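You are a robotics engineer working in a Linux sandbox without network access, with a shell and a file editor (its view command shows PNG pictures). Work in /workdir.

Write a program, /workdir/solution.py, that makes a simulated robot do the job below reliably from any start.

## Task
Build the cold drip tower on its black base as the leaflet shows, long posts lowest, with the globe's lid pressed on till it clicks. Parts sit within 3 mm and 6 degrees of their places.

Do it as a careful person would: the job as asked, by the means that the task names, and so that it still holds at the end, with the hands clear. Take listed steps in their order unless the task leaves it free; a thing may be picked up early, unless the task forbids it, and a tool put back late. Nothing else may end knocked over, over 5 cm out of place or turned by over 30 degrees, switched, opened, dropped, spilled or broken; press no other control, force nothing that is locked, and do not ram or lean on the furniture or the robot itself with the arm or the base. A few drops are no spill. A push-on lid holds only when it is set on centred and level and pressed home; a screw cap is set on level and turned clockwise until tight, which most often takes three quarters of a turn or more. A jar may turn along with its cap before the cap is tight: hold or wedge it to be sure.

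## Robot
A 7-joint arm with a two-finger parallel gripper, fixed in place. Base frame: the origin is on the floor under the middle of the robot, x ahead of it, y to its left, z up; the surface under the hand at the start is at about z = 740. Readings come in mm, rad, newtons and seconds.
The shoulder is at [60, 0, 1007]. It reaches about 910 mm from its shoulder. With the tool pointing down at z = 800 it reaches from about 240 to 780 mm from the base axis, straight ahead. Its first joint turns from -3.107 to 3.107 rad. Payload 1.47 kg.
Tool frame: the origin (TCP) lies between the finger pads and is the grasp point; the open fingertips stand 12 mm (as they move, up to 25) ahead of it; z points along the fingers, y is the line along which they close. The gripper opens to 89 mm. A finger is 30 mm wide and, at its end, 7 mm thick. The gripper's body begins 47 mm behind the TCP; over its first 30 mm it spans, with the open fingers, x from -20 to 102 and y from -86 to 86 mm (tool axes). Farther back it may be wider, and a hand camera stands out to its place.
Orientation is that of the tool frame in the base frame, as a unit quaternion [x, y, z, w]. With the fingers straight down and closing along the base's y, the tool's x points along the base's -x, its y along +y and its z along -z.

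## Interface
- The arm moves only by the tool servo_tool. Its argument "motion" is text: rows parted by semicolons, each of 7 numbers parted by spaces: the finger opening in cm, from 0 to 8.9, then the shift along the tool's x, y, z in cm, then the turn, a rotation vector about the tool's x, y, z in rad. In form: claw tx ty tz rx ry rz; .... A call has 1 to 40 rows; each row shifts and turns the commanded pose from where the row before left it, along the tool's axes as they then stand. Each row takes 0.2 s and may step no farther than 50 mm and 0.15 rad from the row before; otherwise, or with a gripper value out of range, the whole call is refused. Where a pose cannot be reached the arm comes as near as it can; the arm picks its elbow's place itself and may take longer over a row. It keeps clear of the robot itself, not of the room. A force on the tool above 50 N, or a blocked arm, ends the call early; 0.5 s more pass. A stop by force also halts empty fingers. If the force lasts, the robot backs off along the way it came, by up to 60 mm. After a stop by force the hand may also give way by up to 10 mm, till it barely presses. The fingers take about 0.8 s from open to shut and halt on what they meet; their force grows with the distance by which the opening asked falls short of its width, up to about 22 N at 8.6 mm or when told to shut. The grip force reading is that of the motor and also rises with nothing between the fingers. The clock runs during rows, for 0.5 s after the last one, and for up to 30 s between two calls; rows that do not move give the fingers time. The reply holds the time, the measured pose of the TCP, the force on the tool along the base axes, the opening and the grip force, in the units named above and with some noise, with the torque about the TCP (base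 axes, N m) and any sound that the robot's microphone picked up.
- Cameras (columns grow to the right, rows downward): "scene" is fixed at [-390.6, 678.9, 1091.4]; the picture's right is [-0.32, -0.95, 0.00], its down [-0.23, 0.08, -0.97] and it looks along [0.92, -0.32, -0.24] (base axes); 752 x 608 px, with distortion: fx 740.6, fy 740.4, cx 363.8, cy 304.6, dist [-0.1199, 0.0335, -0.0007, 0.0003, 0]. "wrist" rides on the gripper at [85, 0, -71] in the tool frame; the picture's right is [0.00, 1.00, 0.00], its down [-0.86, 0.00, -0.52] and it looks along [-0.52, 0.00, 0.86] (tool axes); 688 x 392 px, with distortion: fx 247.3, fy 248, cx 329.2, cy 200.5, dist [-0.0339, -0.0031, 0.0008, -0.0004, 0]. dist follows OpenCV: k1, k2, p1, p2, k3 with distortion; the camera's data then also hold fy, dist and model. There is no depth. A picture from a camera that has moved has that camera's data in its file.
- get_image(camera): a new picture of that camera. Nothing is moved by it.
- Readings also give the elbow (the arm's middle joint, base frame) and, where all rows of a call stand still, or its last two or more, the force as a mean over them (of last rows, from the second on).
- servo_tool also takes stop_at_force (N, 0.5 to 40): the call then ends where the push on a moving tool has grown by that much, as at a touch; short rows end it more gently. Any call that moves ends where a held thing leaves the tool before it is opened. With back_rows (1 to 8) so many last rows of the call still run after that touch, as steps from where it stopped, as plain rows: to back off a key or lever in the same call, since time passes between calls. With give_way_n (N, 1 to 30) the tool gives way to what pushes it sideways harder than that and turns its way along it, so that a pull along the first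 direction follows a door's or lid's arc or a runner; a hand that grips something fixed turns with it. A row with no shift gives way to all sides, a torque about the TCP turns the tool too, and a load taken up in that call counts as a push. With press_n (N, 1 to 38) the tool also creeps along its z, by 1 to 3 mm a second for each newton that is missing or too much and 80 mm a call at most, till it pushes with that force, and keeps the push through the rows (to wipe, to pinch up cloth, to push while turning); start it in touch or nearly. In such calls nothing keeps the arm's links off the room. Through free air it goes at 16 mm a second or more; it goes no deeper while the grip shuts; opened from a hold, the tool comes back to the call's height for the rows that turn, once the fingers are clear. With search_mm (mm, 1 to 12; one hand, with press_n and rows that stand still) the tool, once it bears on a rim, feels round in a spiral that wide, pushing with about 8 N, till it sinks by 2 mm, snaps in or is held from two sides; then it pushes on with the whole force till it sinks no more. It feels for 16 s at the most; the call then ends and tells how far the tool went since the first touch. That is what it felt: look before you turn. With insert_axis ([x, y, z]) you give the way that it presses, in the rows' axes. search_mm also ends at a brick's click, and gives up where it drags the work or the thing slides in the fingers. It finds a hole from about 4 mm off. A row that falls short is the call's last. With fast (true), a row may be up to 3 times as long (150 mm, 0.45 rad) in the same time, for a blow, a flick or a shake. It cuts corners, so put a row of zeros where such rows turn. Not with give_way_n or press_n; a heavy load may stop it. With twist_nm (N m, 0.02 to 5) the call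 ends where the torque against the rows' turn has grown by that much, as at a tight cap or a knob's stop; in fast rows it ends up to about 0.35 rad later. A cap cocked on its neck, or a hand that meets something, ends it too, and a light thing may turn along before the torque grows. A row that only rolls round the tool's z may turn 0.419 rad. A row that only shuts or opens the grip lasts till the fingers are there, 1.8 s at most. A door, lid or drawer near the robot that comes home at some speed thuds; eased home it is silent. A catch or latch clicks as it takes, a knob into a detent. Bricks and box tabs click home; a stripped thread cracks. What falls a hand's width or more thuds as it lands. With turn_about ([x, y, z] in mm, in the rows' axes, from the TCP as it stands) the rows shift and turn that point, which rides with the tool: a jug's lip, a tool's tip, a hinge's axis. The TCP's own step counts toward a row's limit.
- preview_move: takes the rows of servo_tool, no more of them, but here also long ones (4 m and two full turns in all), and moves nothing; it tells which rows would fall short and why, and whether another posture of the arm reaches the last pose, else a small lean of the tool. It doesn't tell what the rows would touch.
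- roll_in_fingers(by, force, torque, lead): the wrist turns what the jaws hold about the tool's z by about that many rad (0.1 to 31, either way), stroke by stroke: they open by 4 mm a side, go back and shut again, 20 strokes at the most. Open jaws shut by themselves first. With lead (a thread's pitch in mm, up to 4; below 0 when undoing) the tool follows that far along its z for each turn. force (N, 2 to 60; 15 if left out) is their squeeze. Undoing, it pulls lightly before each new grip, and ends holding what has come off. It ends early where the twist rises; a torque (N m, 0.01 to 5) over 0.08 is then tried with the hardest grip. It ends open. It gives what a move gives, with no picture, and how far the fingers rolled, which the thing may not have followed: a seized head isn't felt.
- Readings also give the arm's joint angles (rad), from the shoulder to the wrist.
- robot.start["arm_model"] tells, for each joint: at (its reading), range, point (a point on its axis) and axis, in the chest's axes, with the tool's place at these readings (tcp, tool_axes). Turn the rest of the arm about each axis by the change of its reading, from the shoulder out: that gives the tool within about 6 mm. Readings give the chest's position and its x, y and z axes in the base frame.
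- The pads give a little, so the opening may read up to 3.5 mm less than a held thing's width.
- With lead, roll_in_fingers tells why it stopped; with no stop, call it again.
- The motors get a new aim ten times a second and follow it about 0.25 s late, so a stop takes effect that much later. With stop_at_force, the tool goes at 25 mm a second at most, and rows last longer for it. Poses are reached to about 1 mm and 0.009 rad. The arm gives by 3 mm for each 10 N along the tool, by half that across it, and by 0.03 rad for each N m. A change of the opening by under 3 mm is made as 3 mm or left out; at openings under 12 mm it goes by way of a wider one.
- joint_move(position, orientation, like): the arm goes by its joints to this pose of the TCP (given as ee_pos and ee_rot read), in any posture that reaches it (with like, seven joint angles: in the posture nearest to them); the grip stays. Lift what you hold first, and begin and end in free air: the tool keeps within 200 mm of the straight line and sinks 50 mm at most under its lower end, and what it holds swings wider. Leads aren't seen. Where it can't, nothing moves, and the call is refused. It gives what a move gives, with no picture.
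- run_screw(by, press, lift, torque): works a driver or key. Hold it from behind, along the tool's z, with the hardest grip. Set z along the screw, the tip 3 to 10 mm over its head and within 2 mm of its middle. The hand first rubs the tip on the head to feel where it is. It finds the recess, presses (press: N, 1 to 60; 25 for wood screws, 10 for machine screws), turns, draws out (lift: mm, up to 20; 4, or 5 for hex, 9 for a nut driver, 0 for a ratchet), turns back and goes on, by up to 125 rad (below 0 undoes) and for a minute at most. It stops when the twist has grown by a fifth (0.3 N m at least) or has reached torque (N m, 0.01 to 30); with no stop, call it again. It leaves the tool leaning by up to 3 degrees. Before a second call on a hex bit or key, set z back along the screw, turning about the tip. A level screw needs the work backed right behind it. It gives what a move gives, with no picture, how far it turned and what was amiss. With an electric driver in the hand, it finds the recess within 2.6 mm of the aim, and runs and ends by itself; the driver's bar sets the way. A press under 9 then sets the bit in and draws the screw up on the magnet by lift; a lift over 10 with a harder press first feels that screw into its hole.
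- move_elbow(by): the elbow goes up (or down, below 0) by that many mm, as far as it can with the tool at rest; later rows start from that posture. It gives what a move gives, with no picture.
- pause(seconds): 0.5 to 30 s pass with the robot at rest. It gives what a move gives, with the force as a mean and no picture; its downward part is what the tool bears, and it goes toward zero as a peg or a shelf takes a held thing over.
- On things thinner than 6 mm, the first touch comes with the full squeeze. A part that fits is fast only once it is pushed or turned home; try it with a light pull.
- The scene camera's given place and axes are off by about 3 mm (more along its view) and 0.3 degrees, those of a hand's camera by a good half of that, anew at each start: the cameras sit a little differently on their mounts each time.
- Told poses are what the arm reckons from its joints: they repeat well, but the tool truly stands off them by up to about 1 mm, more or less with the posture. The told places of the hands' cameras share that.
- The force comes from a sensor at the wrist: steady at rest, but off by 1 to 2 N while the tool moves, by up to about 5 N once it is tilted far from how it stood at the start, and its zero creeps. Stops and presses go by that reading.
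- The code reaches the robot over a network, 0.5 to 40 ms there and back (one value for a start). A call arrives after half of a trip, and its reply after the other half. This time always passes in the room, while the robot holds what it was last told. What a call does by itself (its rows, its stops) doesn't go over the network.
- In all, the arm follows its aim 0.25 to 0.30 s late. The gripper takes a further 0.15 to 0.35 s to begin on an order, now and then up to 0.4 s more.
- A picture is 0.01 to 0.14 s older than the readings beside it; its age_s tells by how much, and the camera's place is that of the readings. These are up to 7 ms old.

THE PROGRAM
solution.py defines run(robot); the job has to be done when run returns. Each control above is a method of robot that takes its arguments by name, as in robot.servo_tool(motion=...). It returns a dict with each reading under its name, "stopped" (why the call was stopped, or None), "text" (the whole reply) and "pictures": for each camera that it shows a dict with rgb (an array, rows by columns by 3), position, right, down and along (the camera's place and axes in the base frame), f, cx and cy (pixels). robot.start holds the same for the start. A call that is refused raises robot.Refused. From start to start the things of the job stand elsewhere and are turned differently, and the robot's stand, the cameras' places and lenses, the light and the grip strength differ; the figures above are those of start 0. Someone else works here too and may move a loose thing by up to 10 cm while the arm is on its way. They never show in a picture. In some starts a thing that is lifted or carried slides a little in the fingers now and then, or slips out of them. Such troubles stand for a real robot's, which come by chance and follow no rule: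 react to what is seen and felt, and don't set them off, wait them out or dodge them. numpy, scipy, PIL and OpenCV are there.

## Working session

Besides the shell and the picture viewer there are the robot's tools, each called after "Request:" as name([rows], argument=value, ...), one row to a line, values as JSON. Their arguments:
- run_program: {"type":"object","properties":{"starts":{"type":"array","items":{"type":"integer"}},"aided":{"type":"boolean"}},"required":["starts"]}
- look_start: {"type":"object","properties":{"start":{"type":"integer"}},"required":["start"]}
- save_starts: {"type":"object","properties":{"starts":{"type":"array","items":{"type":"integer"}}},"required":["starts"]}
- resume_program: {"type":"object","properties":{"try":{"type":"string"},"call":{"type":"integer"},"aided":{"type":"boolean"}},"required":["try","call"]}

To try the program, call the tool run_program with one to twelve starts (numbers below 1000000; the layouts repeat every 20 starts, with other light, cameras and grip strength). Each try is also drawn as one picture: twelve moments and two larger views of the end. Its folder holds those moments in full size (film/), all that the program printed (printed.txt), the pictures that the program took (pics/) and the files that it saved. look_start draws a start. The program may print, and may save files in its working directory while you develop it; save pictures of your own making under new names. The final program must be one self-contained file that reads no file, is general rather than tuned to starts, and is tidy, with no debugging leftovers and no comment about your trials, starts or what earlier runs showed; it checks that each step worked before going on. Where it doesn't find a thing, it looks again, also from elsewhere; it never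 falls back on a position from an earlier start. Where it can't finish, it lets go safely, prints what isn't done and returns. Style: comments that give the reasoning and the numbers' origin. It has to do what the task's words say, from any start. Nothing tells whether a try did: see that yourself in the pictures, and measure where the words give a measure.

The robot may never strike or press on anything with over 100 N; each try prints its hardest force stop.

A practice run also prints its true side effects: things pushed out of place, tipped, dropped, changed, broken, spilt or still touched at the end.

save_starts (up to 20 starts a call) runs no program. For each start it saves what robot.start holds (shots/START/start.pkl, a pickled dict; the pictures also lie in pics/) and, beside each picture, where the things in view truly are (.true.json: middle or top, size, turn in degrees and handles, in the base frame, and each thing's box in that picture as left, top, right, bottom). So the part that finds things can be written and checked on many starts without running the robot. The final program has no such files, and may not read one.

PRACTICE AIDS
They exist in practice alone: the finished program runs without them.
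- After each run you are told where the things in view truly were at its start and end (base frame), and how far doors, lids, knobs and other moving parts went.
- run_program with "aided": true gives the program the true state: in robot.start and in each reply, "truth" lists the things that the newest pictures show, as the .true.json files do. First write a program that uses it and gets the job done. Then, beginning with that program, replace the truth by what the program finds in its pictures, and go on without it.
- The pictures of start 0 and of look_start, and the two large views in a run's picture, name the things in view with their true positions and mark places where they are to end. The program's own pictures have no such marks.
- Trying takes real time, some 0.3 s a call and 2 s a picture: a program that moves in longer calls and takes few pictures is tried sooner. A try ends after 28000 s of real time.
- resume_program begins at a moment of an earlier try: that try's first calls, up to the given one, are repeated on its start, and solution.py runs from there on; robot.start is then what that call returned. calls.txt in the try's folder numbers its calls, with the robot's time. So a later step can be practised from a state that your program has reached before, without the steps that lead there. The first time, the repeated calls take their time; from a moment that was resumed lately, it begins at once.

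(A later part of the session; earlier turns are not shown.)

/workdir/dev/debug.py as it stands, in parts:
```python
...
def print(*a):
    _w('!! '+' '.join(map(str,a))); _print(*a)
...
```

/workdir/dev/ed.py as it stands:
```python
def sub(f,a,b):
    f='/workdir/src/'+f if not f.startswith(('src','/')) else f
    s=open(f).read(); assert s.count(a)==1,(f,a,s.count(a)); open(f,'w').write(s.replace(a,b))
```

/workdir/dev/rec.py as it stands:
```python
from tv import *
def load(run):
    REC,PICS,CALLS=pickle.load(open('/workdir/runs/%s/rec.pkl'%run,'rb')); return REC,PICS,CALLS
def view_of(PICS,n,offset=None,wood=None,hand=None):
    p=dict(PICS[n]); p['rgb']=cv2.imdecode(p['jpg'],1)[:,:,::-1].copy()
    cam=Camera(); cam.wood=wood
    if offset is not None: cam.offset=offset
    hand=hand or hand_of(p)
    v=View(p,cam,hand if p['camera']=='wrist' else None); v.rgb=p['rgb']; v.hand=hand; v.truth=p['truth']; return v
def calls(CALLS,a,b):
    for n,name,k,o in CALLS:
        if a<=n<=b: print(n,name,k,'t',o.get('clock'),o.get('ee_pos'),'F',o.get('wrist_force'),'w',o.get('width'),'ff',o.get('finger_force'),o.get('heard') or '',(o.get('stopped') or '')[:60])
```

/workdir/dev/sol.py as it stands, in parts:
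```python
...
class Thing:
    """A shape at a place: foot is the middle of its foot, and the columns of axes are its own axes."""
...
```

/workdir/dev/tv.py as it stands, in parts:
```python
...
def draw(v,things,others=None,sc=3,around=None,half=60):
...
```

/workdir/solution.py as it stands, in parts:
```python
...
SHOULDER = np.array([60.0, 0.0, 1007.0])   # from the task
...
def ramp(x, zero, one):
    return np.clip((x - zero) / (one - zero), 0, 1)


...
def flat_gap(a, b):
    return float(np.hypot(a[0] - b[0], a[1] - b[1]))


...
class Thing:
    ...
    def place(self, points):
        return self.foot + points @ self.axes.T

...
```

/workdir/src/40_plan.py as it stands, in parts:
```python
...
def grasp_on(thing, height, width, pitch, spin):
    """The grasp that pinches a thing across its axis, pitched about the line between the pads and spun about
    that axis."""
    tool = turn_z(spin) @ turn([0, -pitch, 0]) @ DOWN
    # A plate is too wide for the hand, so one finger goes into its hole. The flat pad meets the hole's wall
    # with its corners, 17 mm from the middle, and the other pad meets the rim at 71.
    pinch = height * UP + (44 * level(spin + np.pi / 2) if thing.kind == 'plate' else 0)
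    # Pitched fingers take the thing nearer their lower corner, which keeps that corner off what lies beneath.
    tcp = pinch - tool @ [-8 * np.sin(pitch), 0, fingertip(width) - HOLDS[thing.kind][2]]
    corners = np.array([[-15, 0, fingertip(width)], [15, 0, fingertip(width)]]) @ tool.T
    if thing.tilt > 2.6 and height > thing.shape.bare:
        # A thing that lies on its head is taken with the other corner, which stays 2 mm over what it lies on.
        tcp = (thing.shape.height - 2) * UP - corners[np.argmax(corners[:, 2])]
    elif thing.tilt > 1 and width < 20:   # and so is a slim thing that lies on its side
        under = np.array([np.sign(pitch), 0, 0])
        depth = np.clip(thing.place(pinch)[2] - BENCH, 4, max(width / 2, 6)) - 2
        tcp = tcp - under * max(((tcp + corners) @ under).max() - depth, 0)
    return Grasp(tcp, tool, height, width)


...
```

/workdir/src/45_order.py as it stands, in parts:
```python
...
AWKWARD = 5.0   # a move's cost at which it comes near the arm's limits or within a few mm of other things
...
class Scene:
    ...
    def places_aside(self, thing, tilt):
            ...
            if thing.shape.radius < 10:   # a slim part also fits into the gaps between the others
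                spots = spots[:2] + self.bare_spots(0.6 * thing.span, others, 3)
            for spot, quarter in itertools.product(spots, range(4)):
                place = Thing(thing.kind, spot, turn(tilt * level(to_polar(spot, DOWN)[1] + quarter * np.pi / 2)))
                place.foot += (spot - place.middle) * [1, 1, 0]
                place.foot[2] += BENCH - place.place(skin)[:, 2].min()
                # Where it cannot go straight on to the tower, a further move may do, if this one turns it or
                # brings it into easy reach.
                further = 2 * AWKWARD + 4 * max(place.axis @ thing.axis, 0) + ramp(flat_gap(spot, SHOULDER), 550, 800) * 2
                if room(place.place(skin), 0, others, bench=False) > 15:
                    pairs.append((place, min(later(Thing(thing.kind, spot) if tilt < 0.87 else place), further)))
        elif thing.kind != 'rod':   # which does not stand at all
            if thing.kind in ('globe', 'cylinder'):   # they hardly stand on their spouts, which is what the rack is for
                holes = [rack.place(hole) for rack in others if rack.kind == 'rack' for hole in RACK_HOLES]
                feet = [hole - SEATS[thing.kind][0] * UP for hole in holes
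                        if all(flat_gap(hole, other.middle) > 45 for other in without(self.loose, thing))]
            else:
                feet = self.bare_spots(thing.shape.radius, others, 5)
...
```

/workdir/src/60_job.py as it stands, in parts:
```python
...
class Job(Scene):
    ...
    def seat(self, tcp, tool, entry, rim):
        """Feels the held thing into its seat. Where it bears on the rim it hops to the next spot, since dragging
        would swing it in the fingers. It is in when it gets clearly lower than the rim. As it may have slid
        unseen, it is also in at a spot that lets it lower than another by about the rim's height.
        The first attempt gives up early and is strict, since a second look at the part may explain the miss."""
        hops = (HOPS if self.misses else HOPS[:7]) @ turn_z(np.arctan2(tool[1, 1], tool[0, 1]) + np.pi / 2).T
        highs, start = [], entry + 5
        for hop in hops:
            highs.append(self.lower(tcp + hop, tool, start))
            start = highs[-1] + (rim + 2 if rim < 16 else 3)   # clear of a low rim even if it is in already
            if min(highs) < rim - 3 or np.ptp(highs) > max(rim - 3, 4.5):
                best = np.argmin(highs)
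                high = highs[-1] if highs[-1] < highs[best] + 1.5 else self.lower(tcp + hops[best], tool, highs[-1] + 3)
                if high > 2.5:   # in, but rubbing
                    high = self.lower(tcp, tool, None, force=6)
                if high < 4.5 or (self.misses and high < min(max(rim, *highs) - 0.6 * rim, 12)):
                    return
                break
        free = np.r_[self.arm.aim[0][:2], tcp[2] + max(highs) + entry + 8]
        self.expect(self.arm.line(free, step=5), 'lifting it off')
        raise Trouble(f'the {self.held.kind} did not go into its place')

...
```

Request:
resume_program(try="045_start521", call=285)

```text
start 521: the program ran to its end; ended at 978 s after 202 calls; force stops 0; side effects: none; picture: runs/053_start521/film.png
truly, at the start (base frame, mm): tower base middle [381.0, 323.0, 754.0], turned -21.0 degrees; small carafe middle [645.0, 200.0, 777.0], turned 82.0 degrees; long post middle [78.0, 581.0, 809.0], turned -45.0 degrees; long post middle [121.0, 623.0, 809.0], turned -45.0 degrees; long post middle [163.0, 665.0, 809.0], turned -45.0 degrees; tower plate middle [168.0, 421.0, 746.0], turned 44.0 degrees; short post middle [121.0, 538.0, 791.0], turned -45.0 degrees; short post middle [163.0, 581.0, 791.0], turned -45.0 degrees; short post middle [206.0, 623.0, 791.0], turned -45.0 degrees; tower plate middle [383.0, 657.0, 746.0], turned -25.0 degrees; grounds cylinder middle [555.0, 411.0, 777.0], turned 48.0 degrees; filter disc middle [539.0, 55.0, 757.0], turned 60.0 degrees; drip spreader middle [732.0, 128.0, 748.0], turned -49.0 degrees; water globe middle [580.0, 291.0, 801.0], turned -45.0 degrees; drip valve rod middle [675.0, 103.0, 794.0], turned -45.0 degrees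; globe lid middle [478.0, 116.0, 749.0], turned 21.0 degrees
truly, at the end (base frame, mm): tower base middle [381.0, 323.0, 754.0], turned -21.0 degrees; small carafe middle [381.0, 324.0, 793.0], turned 111.0 degrees; long post middle [401.0, 375.0, 815.0], turned -86.0 degrees; long post middle [327.0, 315.0, 815.0], turned -76.0 degrees; long post middle [416.0, 281.0, 815.0], turned -86.0 degrees; tower plate middle [382.0, 324.0, 940.0], turned -21.0 degrees; short post middle [417.0, 281.0, 905.0], turned -16.0 degrees; short post middle [401.0, 376.0, 905.0], turned -77.0 degrees; short post middle [327.0, 315.0, 905.0], turned -96.0 degrees; tower plate middle [381.0, 324.0, 858.0], turned -140.0 degrees; grounds cylinder middle [381.0, 324.0, 873.0], turned 57.0 degrees; filter disc middle [381.0, 325.0, 884.0], turned 130.0 degrees; drip spreader middle [381.0, 324.0, 912.0], turned 10.0 degrees; water globe middle [381.0, 324.0, 973.0], turned -26.0 degrees; drip valve rod middle [381.0, 324.0, 1000.0], turned 68.0 degrees; globe lid middle [381.0, 324.0, 1023.0], turned 49.0 degrees
Setback: the rod did not go into its place
Setback: the rod did not go into its place
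Setback: the fingers shut to 0 mm at the rod
The tower is built.
```

Request:
resume_program(try="045_start513", call=347)

```text
start 513: the program ran to its end; ended at 1311 s after 289 calls; force stops 0; side effects: none; picture: runs/054_start513/film.png
truly, at the start (base frame, mm): tower base middle [490.0, 271.0, 754.0], turned -45.0 degrees; small carafe middle [569.0, 51.0, 777.0], turned 15.0 degrees; long post middle [184.0, 475.0, 809.0], turned -45.0 degrees; long post middle [227.0, 517.0, 809.0], turned -45.0 degrees; long post middle [269.0, 559.0, 809.0], turned -45.0 degrees; tower plate middle [279.0, 209.0, 746.0], turned 49.0 degrees; short post middle [227.0, 432.0, 791.0], turned -45.0 degrees; short post middle [269.0, 475.0, 791.0], turned -45.0 degrees; short post middle [312.0, 517.0, 791.0], turned -45.0 degrees; tower plate middle [511.0, 605.0, 746.0], turned 20.0 degrees; grounds cylinder middle [796.0, 144.0, 768.0], turned 49.0 degrees; filter disc middle [612.0, -40.0, 757.0], turned 14.0 degrees; drip spreader middle [700.0, 16.0, 748.0], turned 174.0 degrees; water globe middle [353.0, 119.0, 788.0], turned -75.0 degrees; drip valve rod middle [782.0, -3.0, 794.0], turned -45.0 degrees; globe lid middle [655.0, 255.0, 749.0], turned -24.0 degrees
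truly, at the end (base frame, mm): tower base middle [490.0, 271.0, 754.0], turned -45.0 degrees; small carafe middle [490.0, 272.0, 793.0], turned 40.0 degrees; long post middle [529.0, 310.0, 815.0], turned -91.0 degrees; long post middle [436.0, 286.0, 815.0], turned -91.0 degrees; long post middle [503.0, 218.0, 816.0], turned -90.0 degrees; tower plate middle [490.0, 275.0, 944.0], turned 74.0 degrees; short post middle [529.0, 311.0, 905.0], turned -78.0 degrees; short post middle [437.0, 288.0, 905.0], turned -111.0 degrees; short post middle [505.0, 213.0, 906.0], turned -23.0 degrees; tower plate middle [489.0, 271.0, 858.0], turned -46.0 degrees; grounds cylinder middle [490.0, 272.0, 873.0], turned 12.0 degrees; filter disc middle [490.0, 273.0, 884.0], turned 41.0 degrees; drip spreader middle [490.0, 271.0, 912.0], turned -168.0 degrees; water globe middle [419.0, 391.0, 778.0], turned -157.0 degrees; drip valve rod middle [491.0, 24.0, 746.0], turned -176.0 degrees; globe lid middle [330.0, 377.0, 749.0], turned -26.0 degrees
Setback: the lid is not in its seat
Setback: the lid did not go into its place
Setback: the lid did not go into its place
Setback: while on the way: the arm fell short
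Setback: while on the way: the arm fell short
Setback: there was nothing under the lid where it was to stand
Setback: there was nothing under the lid where it was to stand
Setback: there was nothing under the lid where it was to stand
Setback: there was nothing under the lid where it was to stand
Setback: there was nothing under the lid where it was to stand
Setback: there was nothing under the lid where it was to stand
Setback: there was nothing under the lid where it was to stand
Not done. Not on the tower: lid, rod.
```

```bash
cd /workdir; for r in $(ls runs | tail -2); do echo == $r; grep -v 'touch' runs/$r/log.txt | cut -c1-180 | head -44; done
```

```text
== 053_start521
resumed 045_start521
  13 found rod score 0.57 at [287.2 526.  744.9]
stage cost 4.223547263507225
  16 seen rod there 0.46
  19 gripped rod  F[-0.1  0.5  0.4] w6.1
  21 hold rod slide 0.00 swing 0.00 there 0.60 TRIAL
  23 hold rod slide -2.00 swing 0.00 there 0.56 TRIAL
STAGED
  43 tower plate support 0.48 moved [0.2 0.3 0. ] TRIAL
  43 checked lid seated 0.65 astray 0.71 TRIAL
  59 found rod score 0.36 at [519.9 226.1 788. ]
59 plan rod cost 6.26 polar [518.5   0.4 804.9   1.    0.3  -1.3] opening 26.00 aside [570.2 171.9 743.1] cam [ 0.5  0.6 -2.8] t 639.70 cpu 25.91
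  62 seen rod there 0.40
  66 gripped rod  F[ 0.5 -0.2  0.4] w6.1
  68 hold rod slide 0.00 swing 0.00 there 0.52 TRIAL
  70 hold rod slide 0.00 swing 0.00 there 0.69 TRIAL
  86 found rod score 0.57 at [580.9 125.3 747.3]
86 plan rod cost 5.04 polar [539.3   0.1 772.2   0.5   0.1  -1.5] opening 38.00 aside None cam [ 0.3  0.6 -2.8] t 716.70 cpu 34.84
  89 seen rod there 0.48
  92 gripped rod  F[ 0.6 -0.1  0.4] w17.7
  94 hold rod slide 0.00 swing 12.00 there 0.46 TRIAL
  96 hold rod slide -2.00 swing 0.00 there 0.53 TRIAL
  96 tower plate support 0.78 moved [-0.6  0.4  0. ] TRIAL
!! Setback: the rod did not go into its place
  105 hold rod slide 0.00 swing -3.00 there 0.55 TRIAL
  105 tower plate support 0.80 moved [0.2 0.5 0. ] TRIAL
!! Setback: the rod did not go into its place
  112 hold rod slide 0.00 swing 12.00 there 0.64 TRIAL
    HEARD 117 thud
  127 found rod score 0.61 at [403.2  93.7 746.3]
127 plan rod cost 4.66 polar [412.3   0.3 773.5   0.    0.5  -0. ] opening 38.00 aside None cam [-0.1  0.6 -2.8] t 813.50 cpu 43.09
  130 seen rod there 0.59
  145 found rod score 0.55 at [441.7  53.7 746.6]
!! Setback: the fingers shut to 0 mm at the rod
145 plan rod cost 0.88 polar [385.6   0.3 770.1  -0.1   0.    1.5] opening 38.00 aside [329.8 121.7 743. ] cam [-0.1  0.6 -2.8] t 850.90 cpu 51.32
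  148 seen rod there 0.49
  151 gripped rod  F[-0.2  0.5  0. ] w17.7
  153 hold rod slide 0.00 swing 0.00 there 0.53 TRIAL
  155 hold rod slide 0.00 swing 0.00 there 0.67 TRIAL
  172 found rod score 0.61 at [374.3 141.9 747.7]
172 plan rod cost 5.11 polar [400.7   0.4 772.8   0.    0.4  -0. ] opening 38.00 aside None cam [-0.2  0.6 -2.8] t 915.80 cpu 59.16
  176 seen rod there 0.55
  182 gripped rod  F[ 0.   0.4 -0.4] w17.7
  184 hold rod slide 0.00 swing 0.00 there 0.49 TRIAL
== 054_start513
resumed 045_start513
  13 found rod score 0.55 at [462.9  44.6 745.8]
stage cost 5.247776274300972
  16 seen rod there 0.48
  19 gripped rod  F[ 0.6 -0.6 -0.4] w6.0
  21 hold rod slide 0.00 swing 0.00 there 0.60 TRIAL
  23 hold rod slide -2.00 swing 0.00 there 0.48 TRIAL
STAGED
  38 found rod score 0.48 at [505.7 200.8 805.2]
  44 tower plate support 0.28 moved [-2.2  7.2  0. ] TRIAL
  44 checked lid seated 0.23 astray 0.51 TRIAL
!! Setback: the lid is not in its seat
44 plan rod cost 7.41 polar [488.2   0.4 798.4   1.2  -0.    1.6] opening 26.00 aside [487.   72.3 743. ] cam [-0.7 -1.3  0.8] t 751.20 cpu 36.48
  47 seen rod there 0.57
  50 gripped rod  F[ 0.4 -1.1 -0.9] w6.0
  52 hold rod slide 0.00 swing -18.00 there 0.27 TRIAL
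  54 hold rod slide -4.00 swing 0.00 there 0.22 TRIAL
  70 found rod score 0.57 at [490.1  24.4 747.4]
70 plan lid cost 2.71 polar [ 513.4    0.6 1046.9   -0.1    0.     1.2] opening 71.70 aside None cam [-0.2 -1.3  0.8] t 840.10 cpu 47.10
  73 seen lid there 0.54
  76 gripped lid  F[ 0.8 -0.1  2. ] w51.1
  78 hold lid slide 4.00 swing 0.00 there 0.55 TRIAL
  80 hold lid slide -2.00 swing 0.00 there 0.46 TRIAL
  80 tower plate support 0.32 moved [1.1 0.7 0. ] TRIAL
!! Setback: the lid did not go into its place
  99 hold lid slide 0.00 swing -33.00 there 0.52 TRIAL
  99 tower plate support 0.32 moved [-1.3 -3.4  0. ] TRIAL
!! Setback: the lid did not go into its place
    HEARD 121 pop
!! Setback: while on the way: the arm fell short
!! Setback: while on the way: the arm fell short
  124 hold lid slide 0.00 swing 57.00 there 0.15 TRIAL
  143 found lid score 0.73 at [328.7 375.7 749. ]
143 plan lid cost 1.55 polar [461.9   0.9 769.8   0.    0.   -0.1] opening 71.70 aside None cam [-0.3 -1.3  0.8] t 991.30 cpu 67.28
  146 seen lid there 0.66
  149 gripped lid  F[ 0.3 -0.5 -0.6] w51.1
  151 hold lid slide 0.00 swing 0.00 there 0.57 TRIAL
  153 hold lid slide -2.00 swing 0.00 there 0.41 TRIAL
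  153 tower plate support 0.46 moved [ 3.7 -2.1  0. ] TRIAL
!! Setback: there was nothing under the lid where it was to stand
  161 hold lid slide 0.00 swing 0.00 there 0.41 TRIAL
  161 tower plate support 0.45 moved [0.  0.1 0. ] TRIAL
!! Setback: there was nothing under the lid where it was to stand
  169 hold lid slide 0.00 swing 0.00 there 0.57 TRIAL
```

```bash
cd /workdir/dev; python3 - <<'E'
from rec import *
R,P,C=load('054_start513')
for n,name,k,o in C:
    if 22<=n<=53 and name!='get_image': print(n,k,o.get('ee_pos'),'F',o.get('wrist_force'),'w',o.get('width'),o.get('heard') or '',(o.get('stopped') or '')[:40])
ks=[23,32,34,36,47,52]
ims=[cv2.resize(cv2.imdecode(P[k]['jpg'],1),None,fx=.7,fy=.7) for k in [min(P,key=lambda p:abs(p-k)) for k in ks]]
cv2.imwrite('t.png',np.vstack([np.hstack(ims[:3]),np.hstack(ims[3:])]))
E
tail -8 ../runs/053_start521/log.txt | cut -c1-150; grep touch ../runs/053_start521/log.txt | cut -c1-90 | head -24
```

```text
22 {'motion': 37} [521.0, 156.1, 922.5] F [0.4, -0.8, -1.1] w 6.0  
24 {'motion': 9} [520.5, 155.9, 850.2] F [0.4, -0.8, -1.0] w 6.0  
25 {'motion': 8} [520.4, 155.4, 818.5] F [0.5, -0.8, -1.0] w 6.0  
26 {'motion': 13, 'stop_at_force': 3} [515.4, 177.1, 819.1] F [0.5, -2.1, -0.8] w 6.0  
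27 {'motion': 6, 'stop_at_force': 3.0} [515.3, 177.2, 818.4] F [0.3, -1.0, -0.6] w 6.0  stopped in row 3: the force on the tool 
28 {'motion': 2} [515.3, 177.2, 818.4] F [0.5, -0.8, -0.9] w 19.9  
29 {'motion': 6} [532.3, 129.3, 841.1] F [0.5, -0.8, -0.8] w 19.9  
30 {'motion': 20} [525.7, 43.8, 893.8] F [0.5, -0.6, -0.7] w 19.9  
31 {'motion': 2} [525.7, 43.8, 893.8] F [0.6, -0.4, -0.7] w 88.8  
33 {'motion': 15} [583.7, 131.3, 931.0] F [0.7, -0.5, -0.7] w 88.8  
35 {'motion': 19} [395.1, 152.9, 1054.4] F [0.5, 0.4, -0.6] w 88.8  
37 {'motion': 13} [497.8, 103.0, 923.2] F [0.4, -0.1, -0.4] w 88.8  
39 {'motion': 25} [361.0, 272.3, 1103.6] F [0.1, 0.7, -0.5] w 88.8  
41 {'motion': 19} [402.8, 181.6, 1109.2] F [0.5, 0.3, -0.4] w 88.8  
43 {'motion': 15} [459.9, 273.5, 1172.0] F [0.8, -0.2, -0.7] w 88.8  
45 {'motion': 2} [459.9, 273.4, 1172.0] F [0.7, -0.2, -0.7] w 25.9  
46 {'motion': 40} [532.2, 131.6, 820.1] F [0.6, -1.0, -1.2] w 25.9  
48 {'motion': 1} [529.4, 139.8, 815.6] F [0.6, -0.7, -0.8] w 25.9  
49 {'motion': 7, 'stop_at_force': 6} [515.1, 177.3, 797.9] F [0.6, -1.0, -0.7] w 25.9  
50 {'motion': 2} [515.1, 177.3, 797.8] F [0.4, -1.1, -0.9] w 6.0  
51 {'motion': 11} [514.1, 176.9, 889.4] F [0.3, -0.6, -3.5] w 6.0  
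53 {'motion': 20} [490.4, 10.8, 874.2] F [0.5, -0.1, -1.2] w 5.5  
  184 hold rod slide 0.00 swing 0.00 there 0.49 TRIAL
  186 hold rod slide 0.00 swing 0.00 there 0.43 TRIAL
  186 tower plate support 0.07 moved [ 0.1 -0.1  0. ] TRIAL
  191 touch rod left [-0.3 -0.5 78.1] F[ 0.4 -0.1  1.1] w17.7
  197 touch rod left [ 0.   0.5 -1.6] F[ 0.2 -0.8  1.3] w17.7
  200 checked rod seated 0.47 astray 0.40 TRIAL
!! The tower is built.
real time 689 cpu 60
  26 touch rod left [ 0.9  0.2 -0.8] F[ 0.3 -0.3  1. ] w6.1
  75 touch rod left [ 0.7 -0.2 -0.1] F[-0.1  0.5  0.3] w6.1
  101 touch rod left [ 0.7 -0.4 75.7] F[0.3 0.  1. ] w17.7
  102 touch rod left [ 0.7 -0.3 75.3] F[0.5 0.2 1.5] w17.7
  108 touch rod left [-0.1  0.1 75.9] F[ 0.1 -0.4  0.9] w17.7
  109 touch rod left [-0.2  0.4 75.6] F[ 0.5 -0.2  1.8] w17.7
  116 touch rod left [ 1.1 -0.   6.5] F[-0.8  0.1  1.8] w17.7
  160 touch rod left [ 0.6  0.3 -0.7] F[-0.4  0.2  0.7] w17.7
  191 touch rod left [-0.3 -0.5 78.1] F[ 0.4 -0.1  1.1] w17.7
  197 touch rod left [ 0.   0.5 -1.6] F[ 0.2 -0.8  1.3] w17.7
```

View /workdir/dev/t.png

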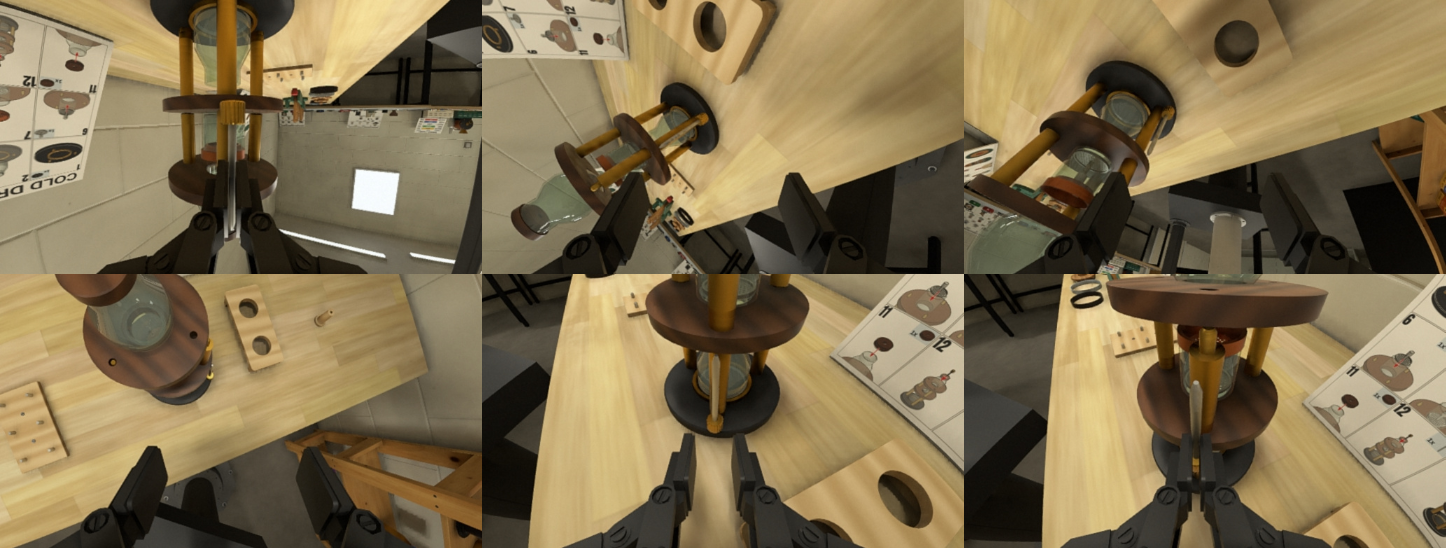

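```bash
cd /workdir/dev; python3 - <<'E'
from rec import *
R,P,C=load('054_start513')
for n,name,k,o in C:
    if n<=22 and name!='get_image': print(n,name[:5],k,o.get('ee_pos'),'el',o.get('elbow'),'F',o.get('wrist_force'),'w',o.get('width'),o.get('heard') or '',(o.get('stopped') or '')[:40])
ims=[]
for k in [k for k in sorted(P) if k<=34]:
    v=view_of(P,k,R[0]['offset'],R[0]['wood']); T=[Thing(*t) for t in R[0]['things']]; pl=[t for t in T if t.kind=='plate'][-1]
    im=draw(v,[pl],T,sc=2); cv2.putText(im,str(k),(10,40),0,1.2,(0,0,255),2); ims.append(cv2.resize(im,(516,294),interpolation=cv2.INTER_AREA))
ims+=[ims[0]*0]*(-len(ims)%3)
cv2.imwrite('t.png',np.vstack([np.hstack(ims[i:i+3]) for i in range(0,len(ims),3)]))
E
```

```text
1 servo {'motion': 22} [446.8, 93.7, 892.9] el [65.0, 21.1, 1303.9] F [0.4, 0.5, -1.1] w 18.0  
2 servo {'motion': 14, 'stop_at_force': 3} [447.0, 94.1, 833.1] el [116.1, 28.2, 1298.1] F [0.3, 0.6, -1.0] w 18.0  
3 servo {'motion': 2} [447.1, 94.1, 833.1] el [117.2, 29.0, 1297.8] F [0.5, 0.6, -0.8] w 39.6  
4 servo {'motion': 6} [426.0, 123.2, 874.6] el [77.0, 27.0, 1302.9] F [0.6, -0.3, -0.9] w 39.6  
5 servo {'motion': 16} [542.0, 87.6, 906.8] el [268.0, 26.1, 1218.2] F [0.6, -0.6, -0.6] w 39.6  
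6 servo {'motion': 2} [542.0, 87.7, 906.8] el [268.0, 26.1, 1218.2] F [0.7, -0.6, -0.7] w 88.8  
8 servo {'motion': 17} [416.9, -10.3, 902.3] el [22.8, 2.2, 1302.1] F [0.5, -0.2, -0.5] w 88.8  
10 servo {'motion': 19} [390.1, 115.7, 977.3] el [-87.3, 38.0, 1262.9] F [0.4, 0.2, -0.7] w 88.8  
12 servo {'motion': 13} [445.5, 50.3, 926.1] el [43.1, 19.9, 1304.0] F [0.6, -0.2, -0.5] w 88.8  
14 servo {'motion': 2} [445.4, 50.3, 926.1] el [43.1, 19.9, 1304.0] F [0.7, -0.2, -0.7] w 25.9  
15 servo {'motion': 25} [466.9, 1.8, 818.5] el [159.0, -23.0, 1286.8] F [0.6, -0.4, -0.4] w 25.9  
17 servo {'motion': 1} [465.6, 6.9, 808.0] el [164.8, -23.0, 1285.1] F [0.5, -0.5, -0.5] w 25.9  
18 servo {'motion': 7, 'stop_at_force': 6} [464.0, 29.5, 769.7] el [189.0, -23.0, 1273.9] F [0.6, -0.4, -0.6] w 25.9  
19 servo {'motion': 2} [464.3, 28.3, 770.1] el [189.0, -23.0, 1273.9] F [0.6, -0.6, -0.4] w 6.0  
20 servo {'motion': 11} [464.3, 28.4, 863.0] el [126.1, -11.8, 1296.9] F [0.8, -0.3, -1.2] w 6.0  
22 servo {'motion': 37} [521.0, 156.1, 922.5] el [238.0, -17.0, 1245.1] F [0.4, -0.8, -1.1] w 6.0  
```

View /workdir/dev/t.png

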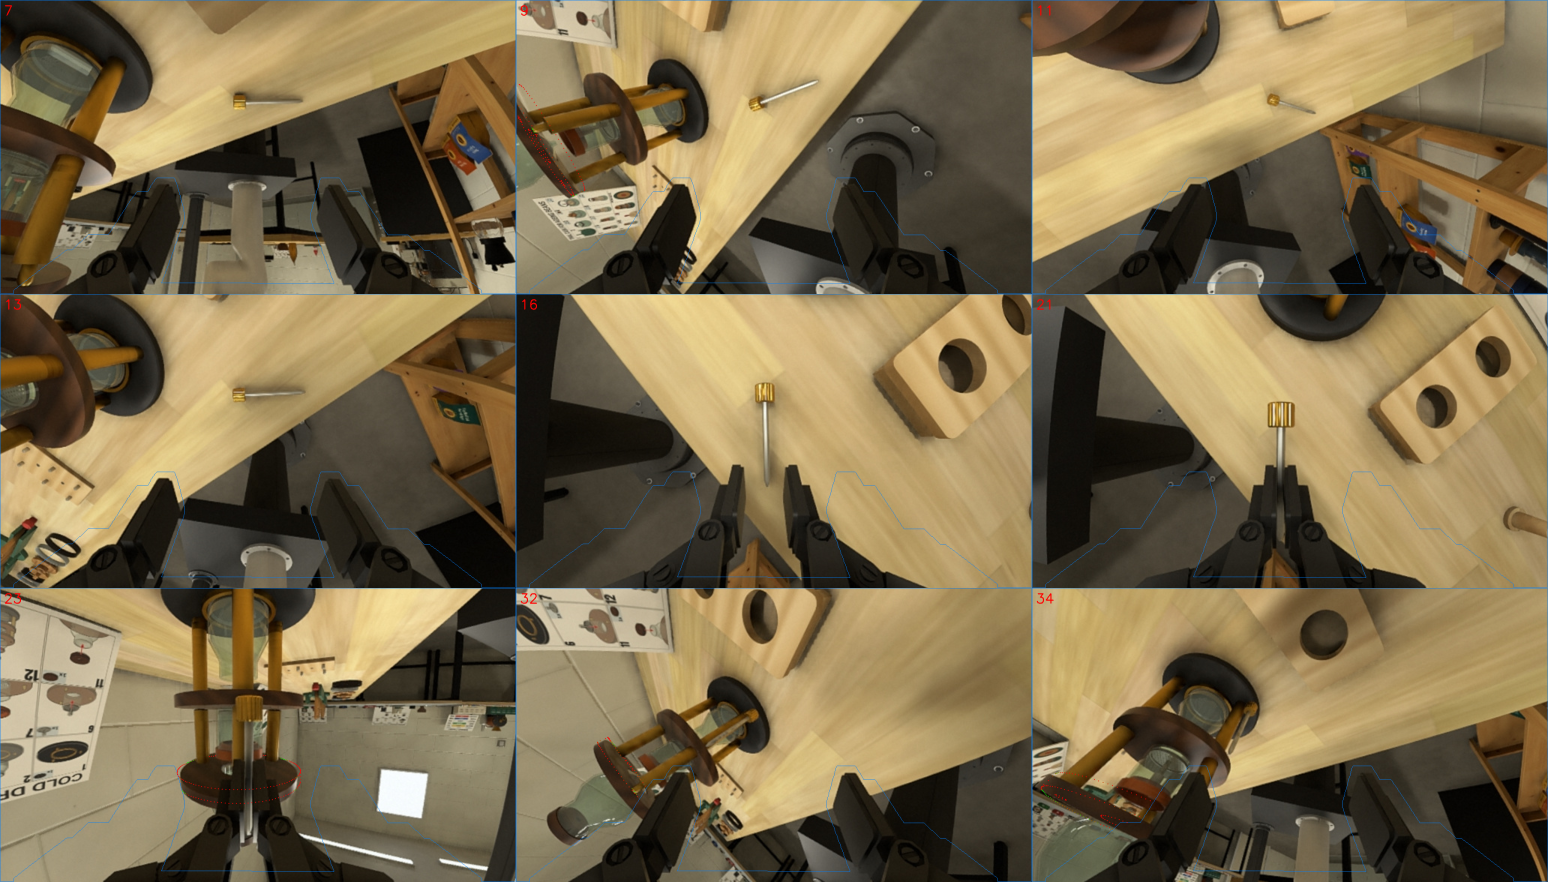

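```bash
cd /workdir; python3 - <<'E'
import sys; sys.path.insert(0,'dev')
from ed import sub
sub('src/60_job.py',"if min(highs) < rim - 3 or np.ptp(highs) > max(rim - 3, 4.5):","if min(highs) < min(rim - 3, 0.9 * rim) or np.ptp(highs) > max(rim - 3, 4.5):")
sub('src/45_order.py',"""                further = 2 * AWKWARD + 4 * max(place.axis @ thing.axis, 0) + ramp(flat_gap(spot, SHOULDER), 550, 800) * 2
""","""                far = ramp(flat_gap(spot, SHOULDER), 550, 800)
                further = 2 * AWKWARD + 4 * max(place.axis @ thing.axis, 0) + 2 * far
""")
sub('src/40_plan.py',"""    if thing.tilt > 2.6 and height > thing.shape.bare:
        # A thing that lies on its head is taken with the other corner, which stays 2 mm over what it lies on.
""","""    if thing.tilt > 2.6 and height > thing.shape.bare:
        # A thing that lies on its head is taken there with the other corner, which stays 2 mm over what it lies on.
""")
sub('src/40_plan.py',"    elif thing.tilt > 1 and width < 20:   # and so is a slim thing that lies on its side\n","    elif thing.tilt > 1 and width < 20:   # and so is a slim thing that lies, or is to be laid, on its side\n")
E
sh dev/final.sh; python3 dev/lint.py solution.py | grep -v "unused local"; awk 'length>120' solution.py | wc -l; cp solution.py dev/final_055.py
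```

```text
2186 lines
unused globals []
unused methods []
unread attrs set()
long []
0
```

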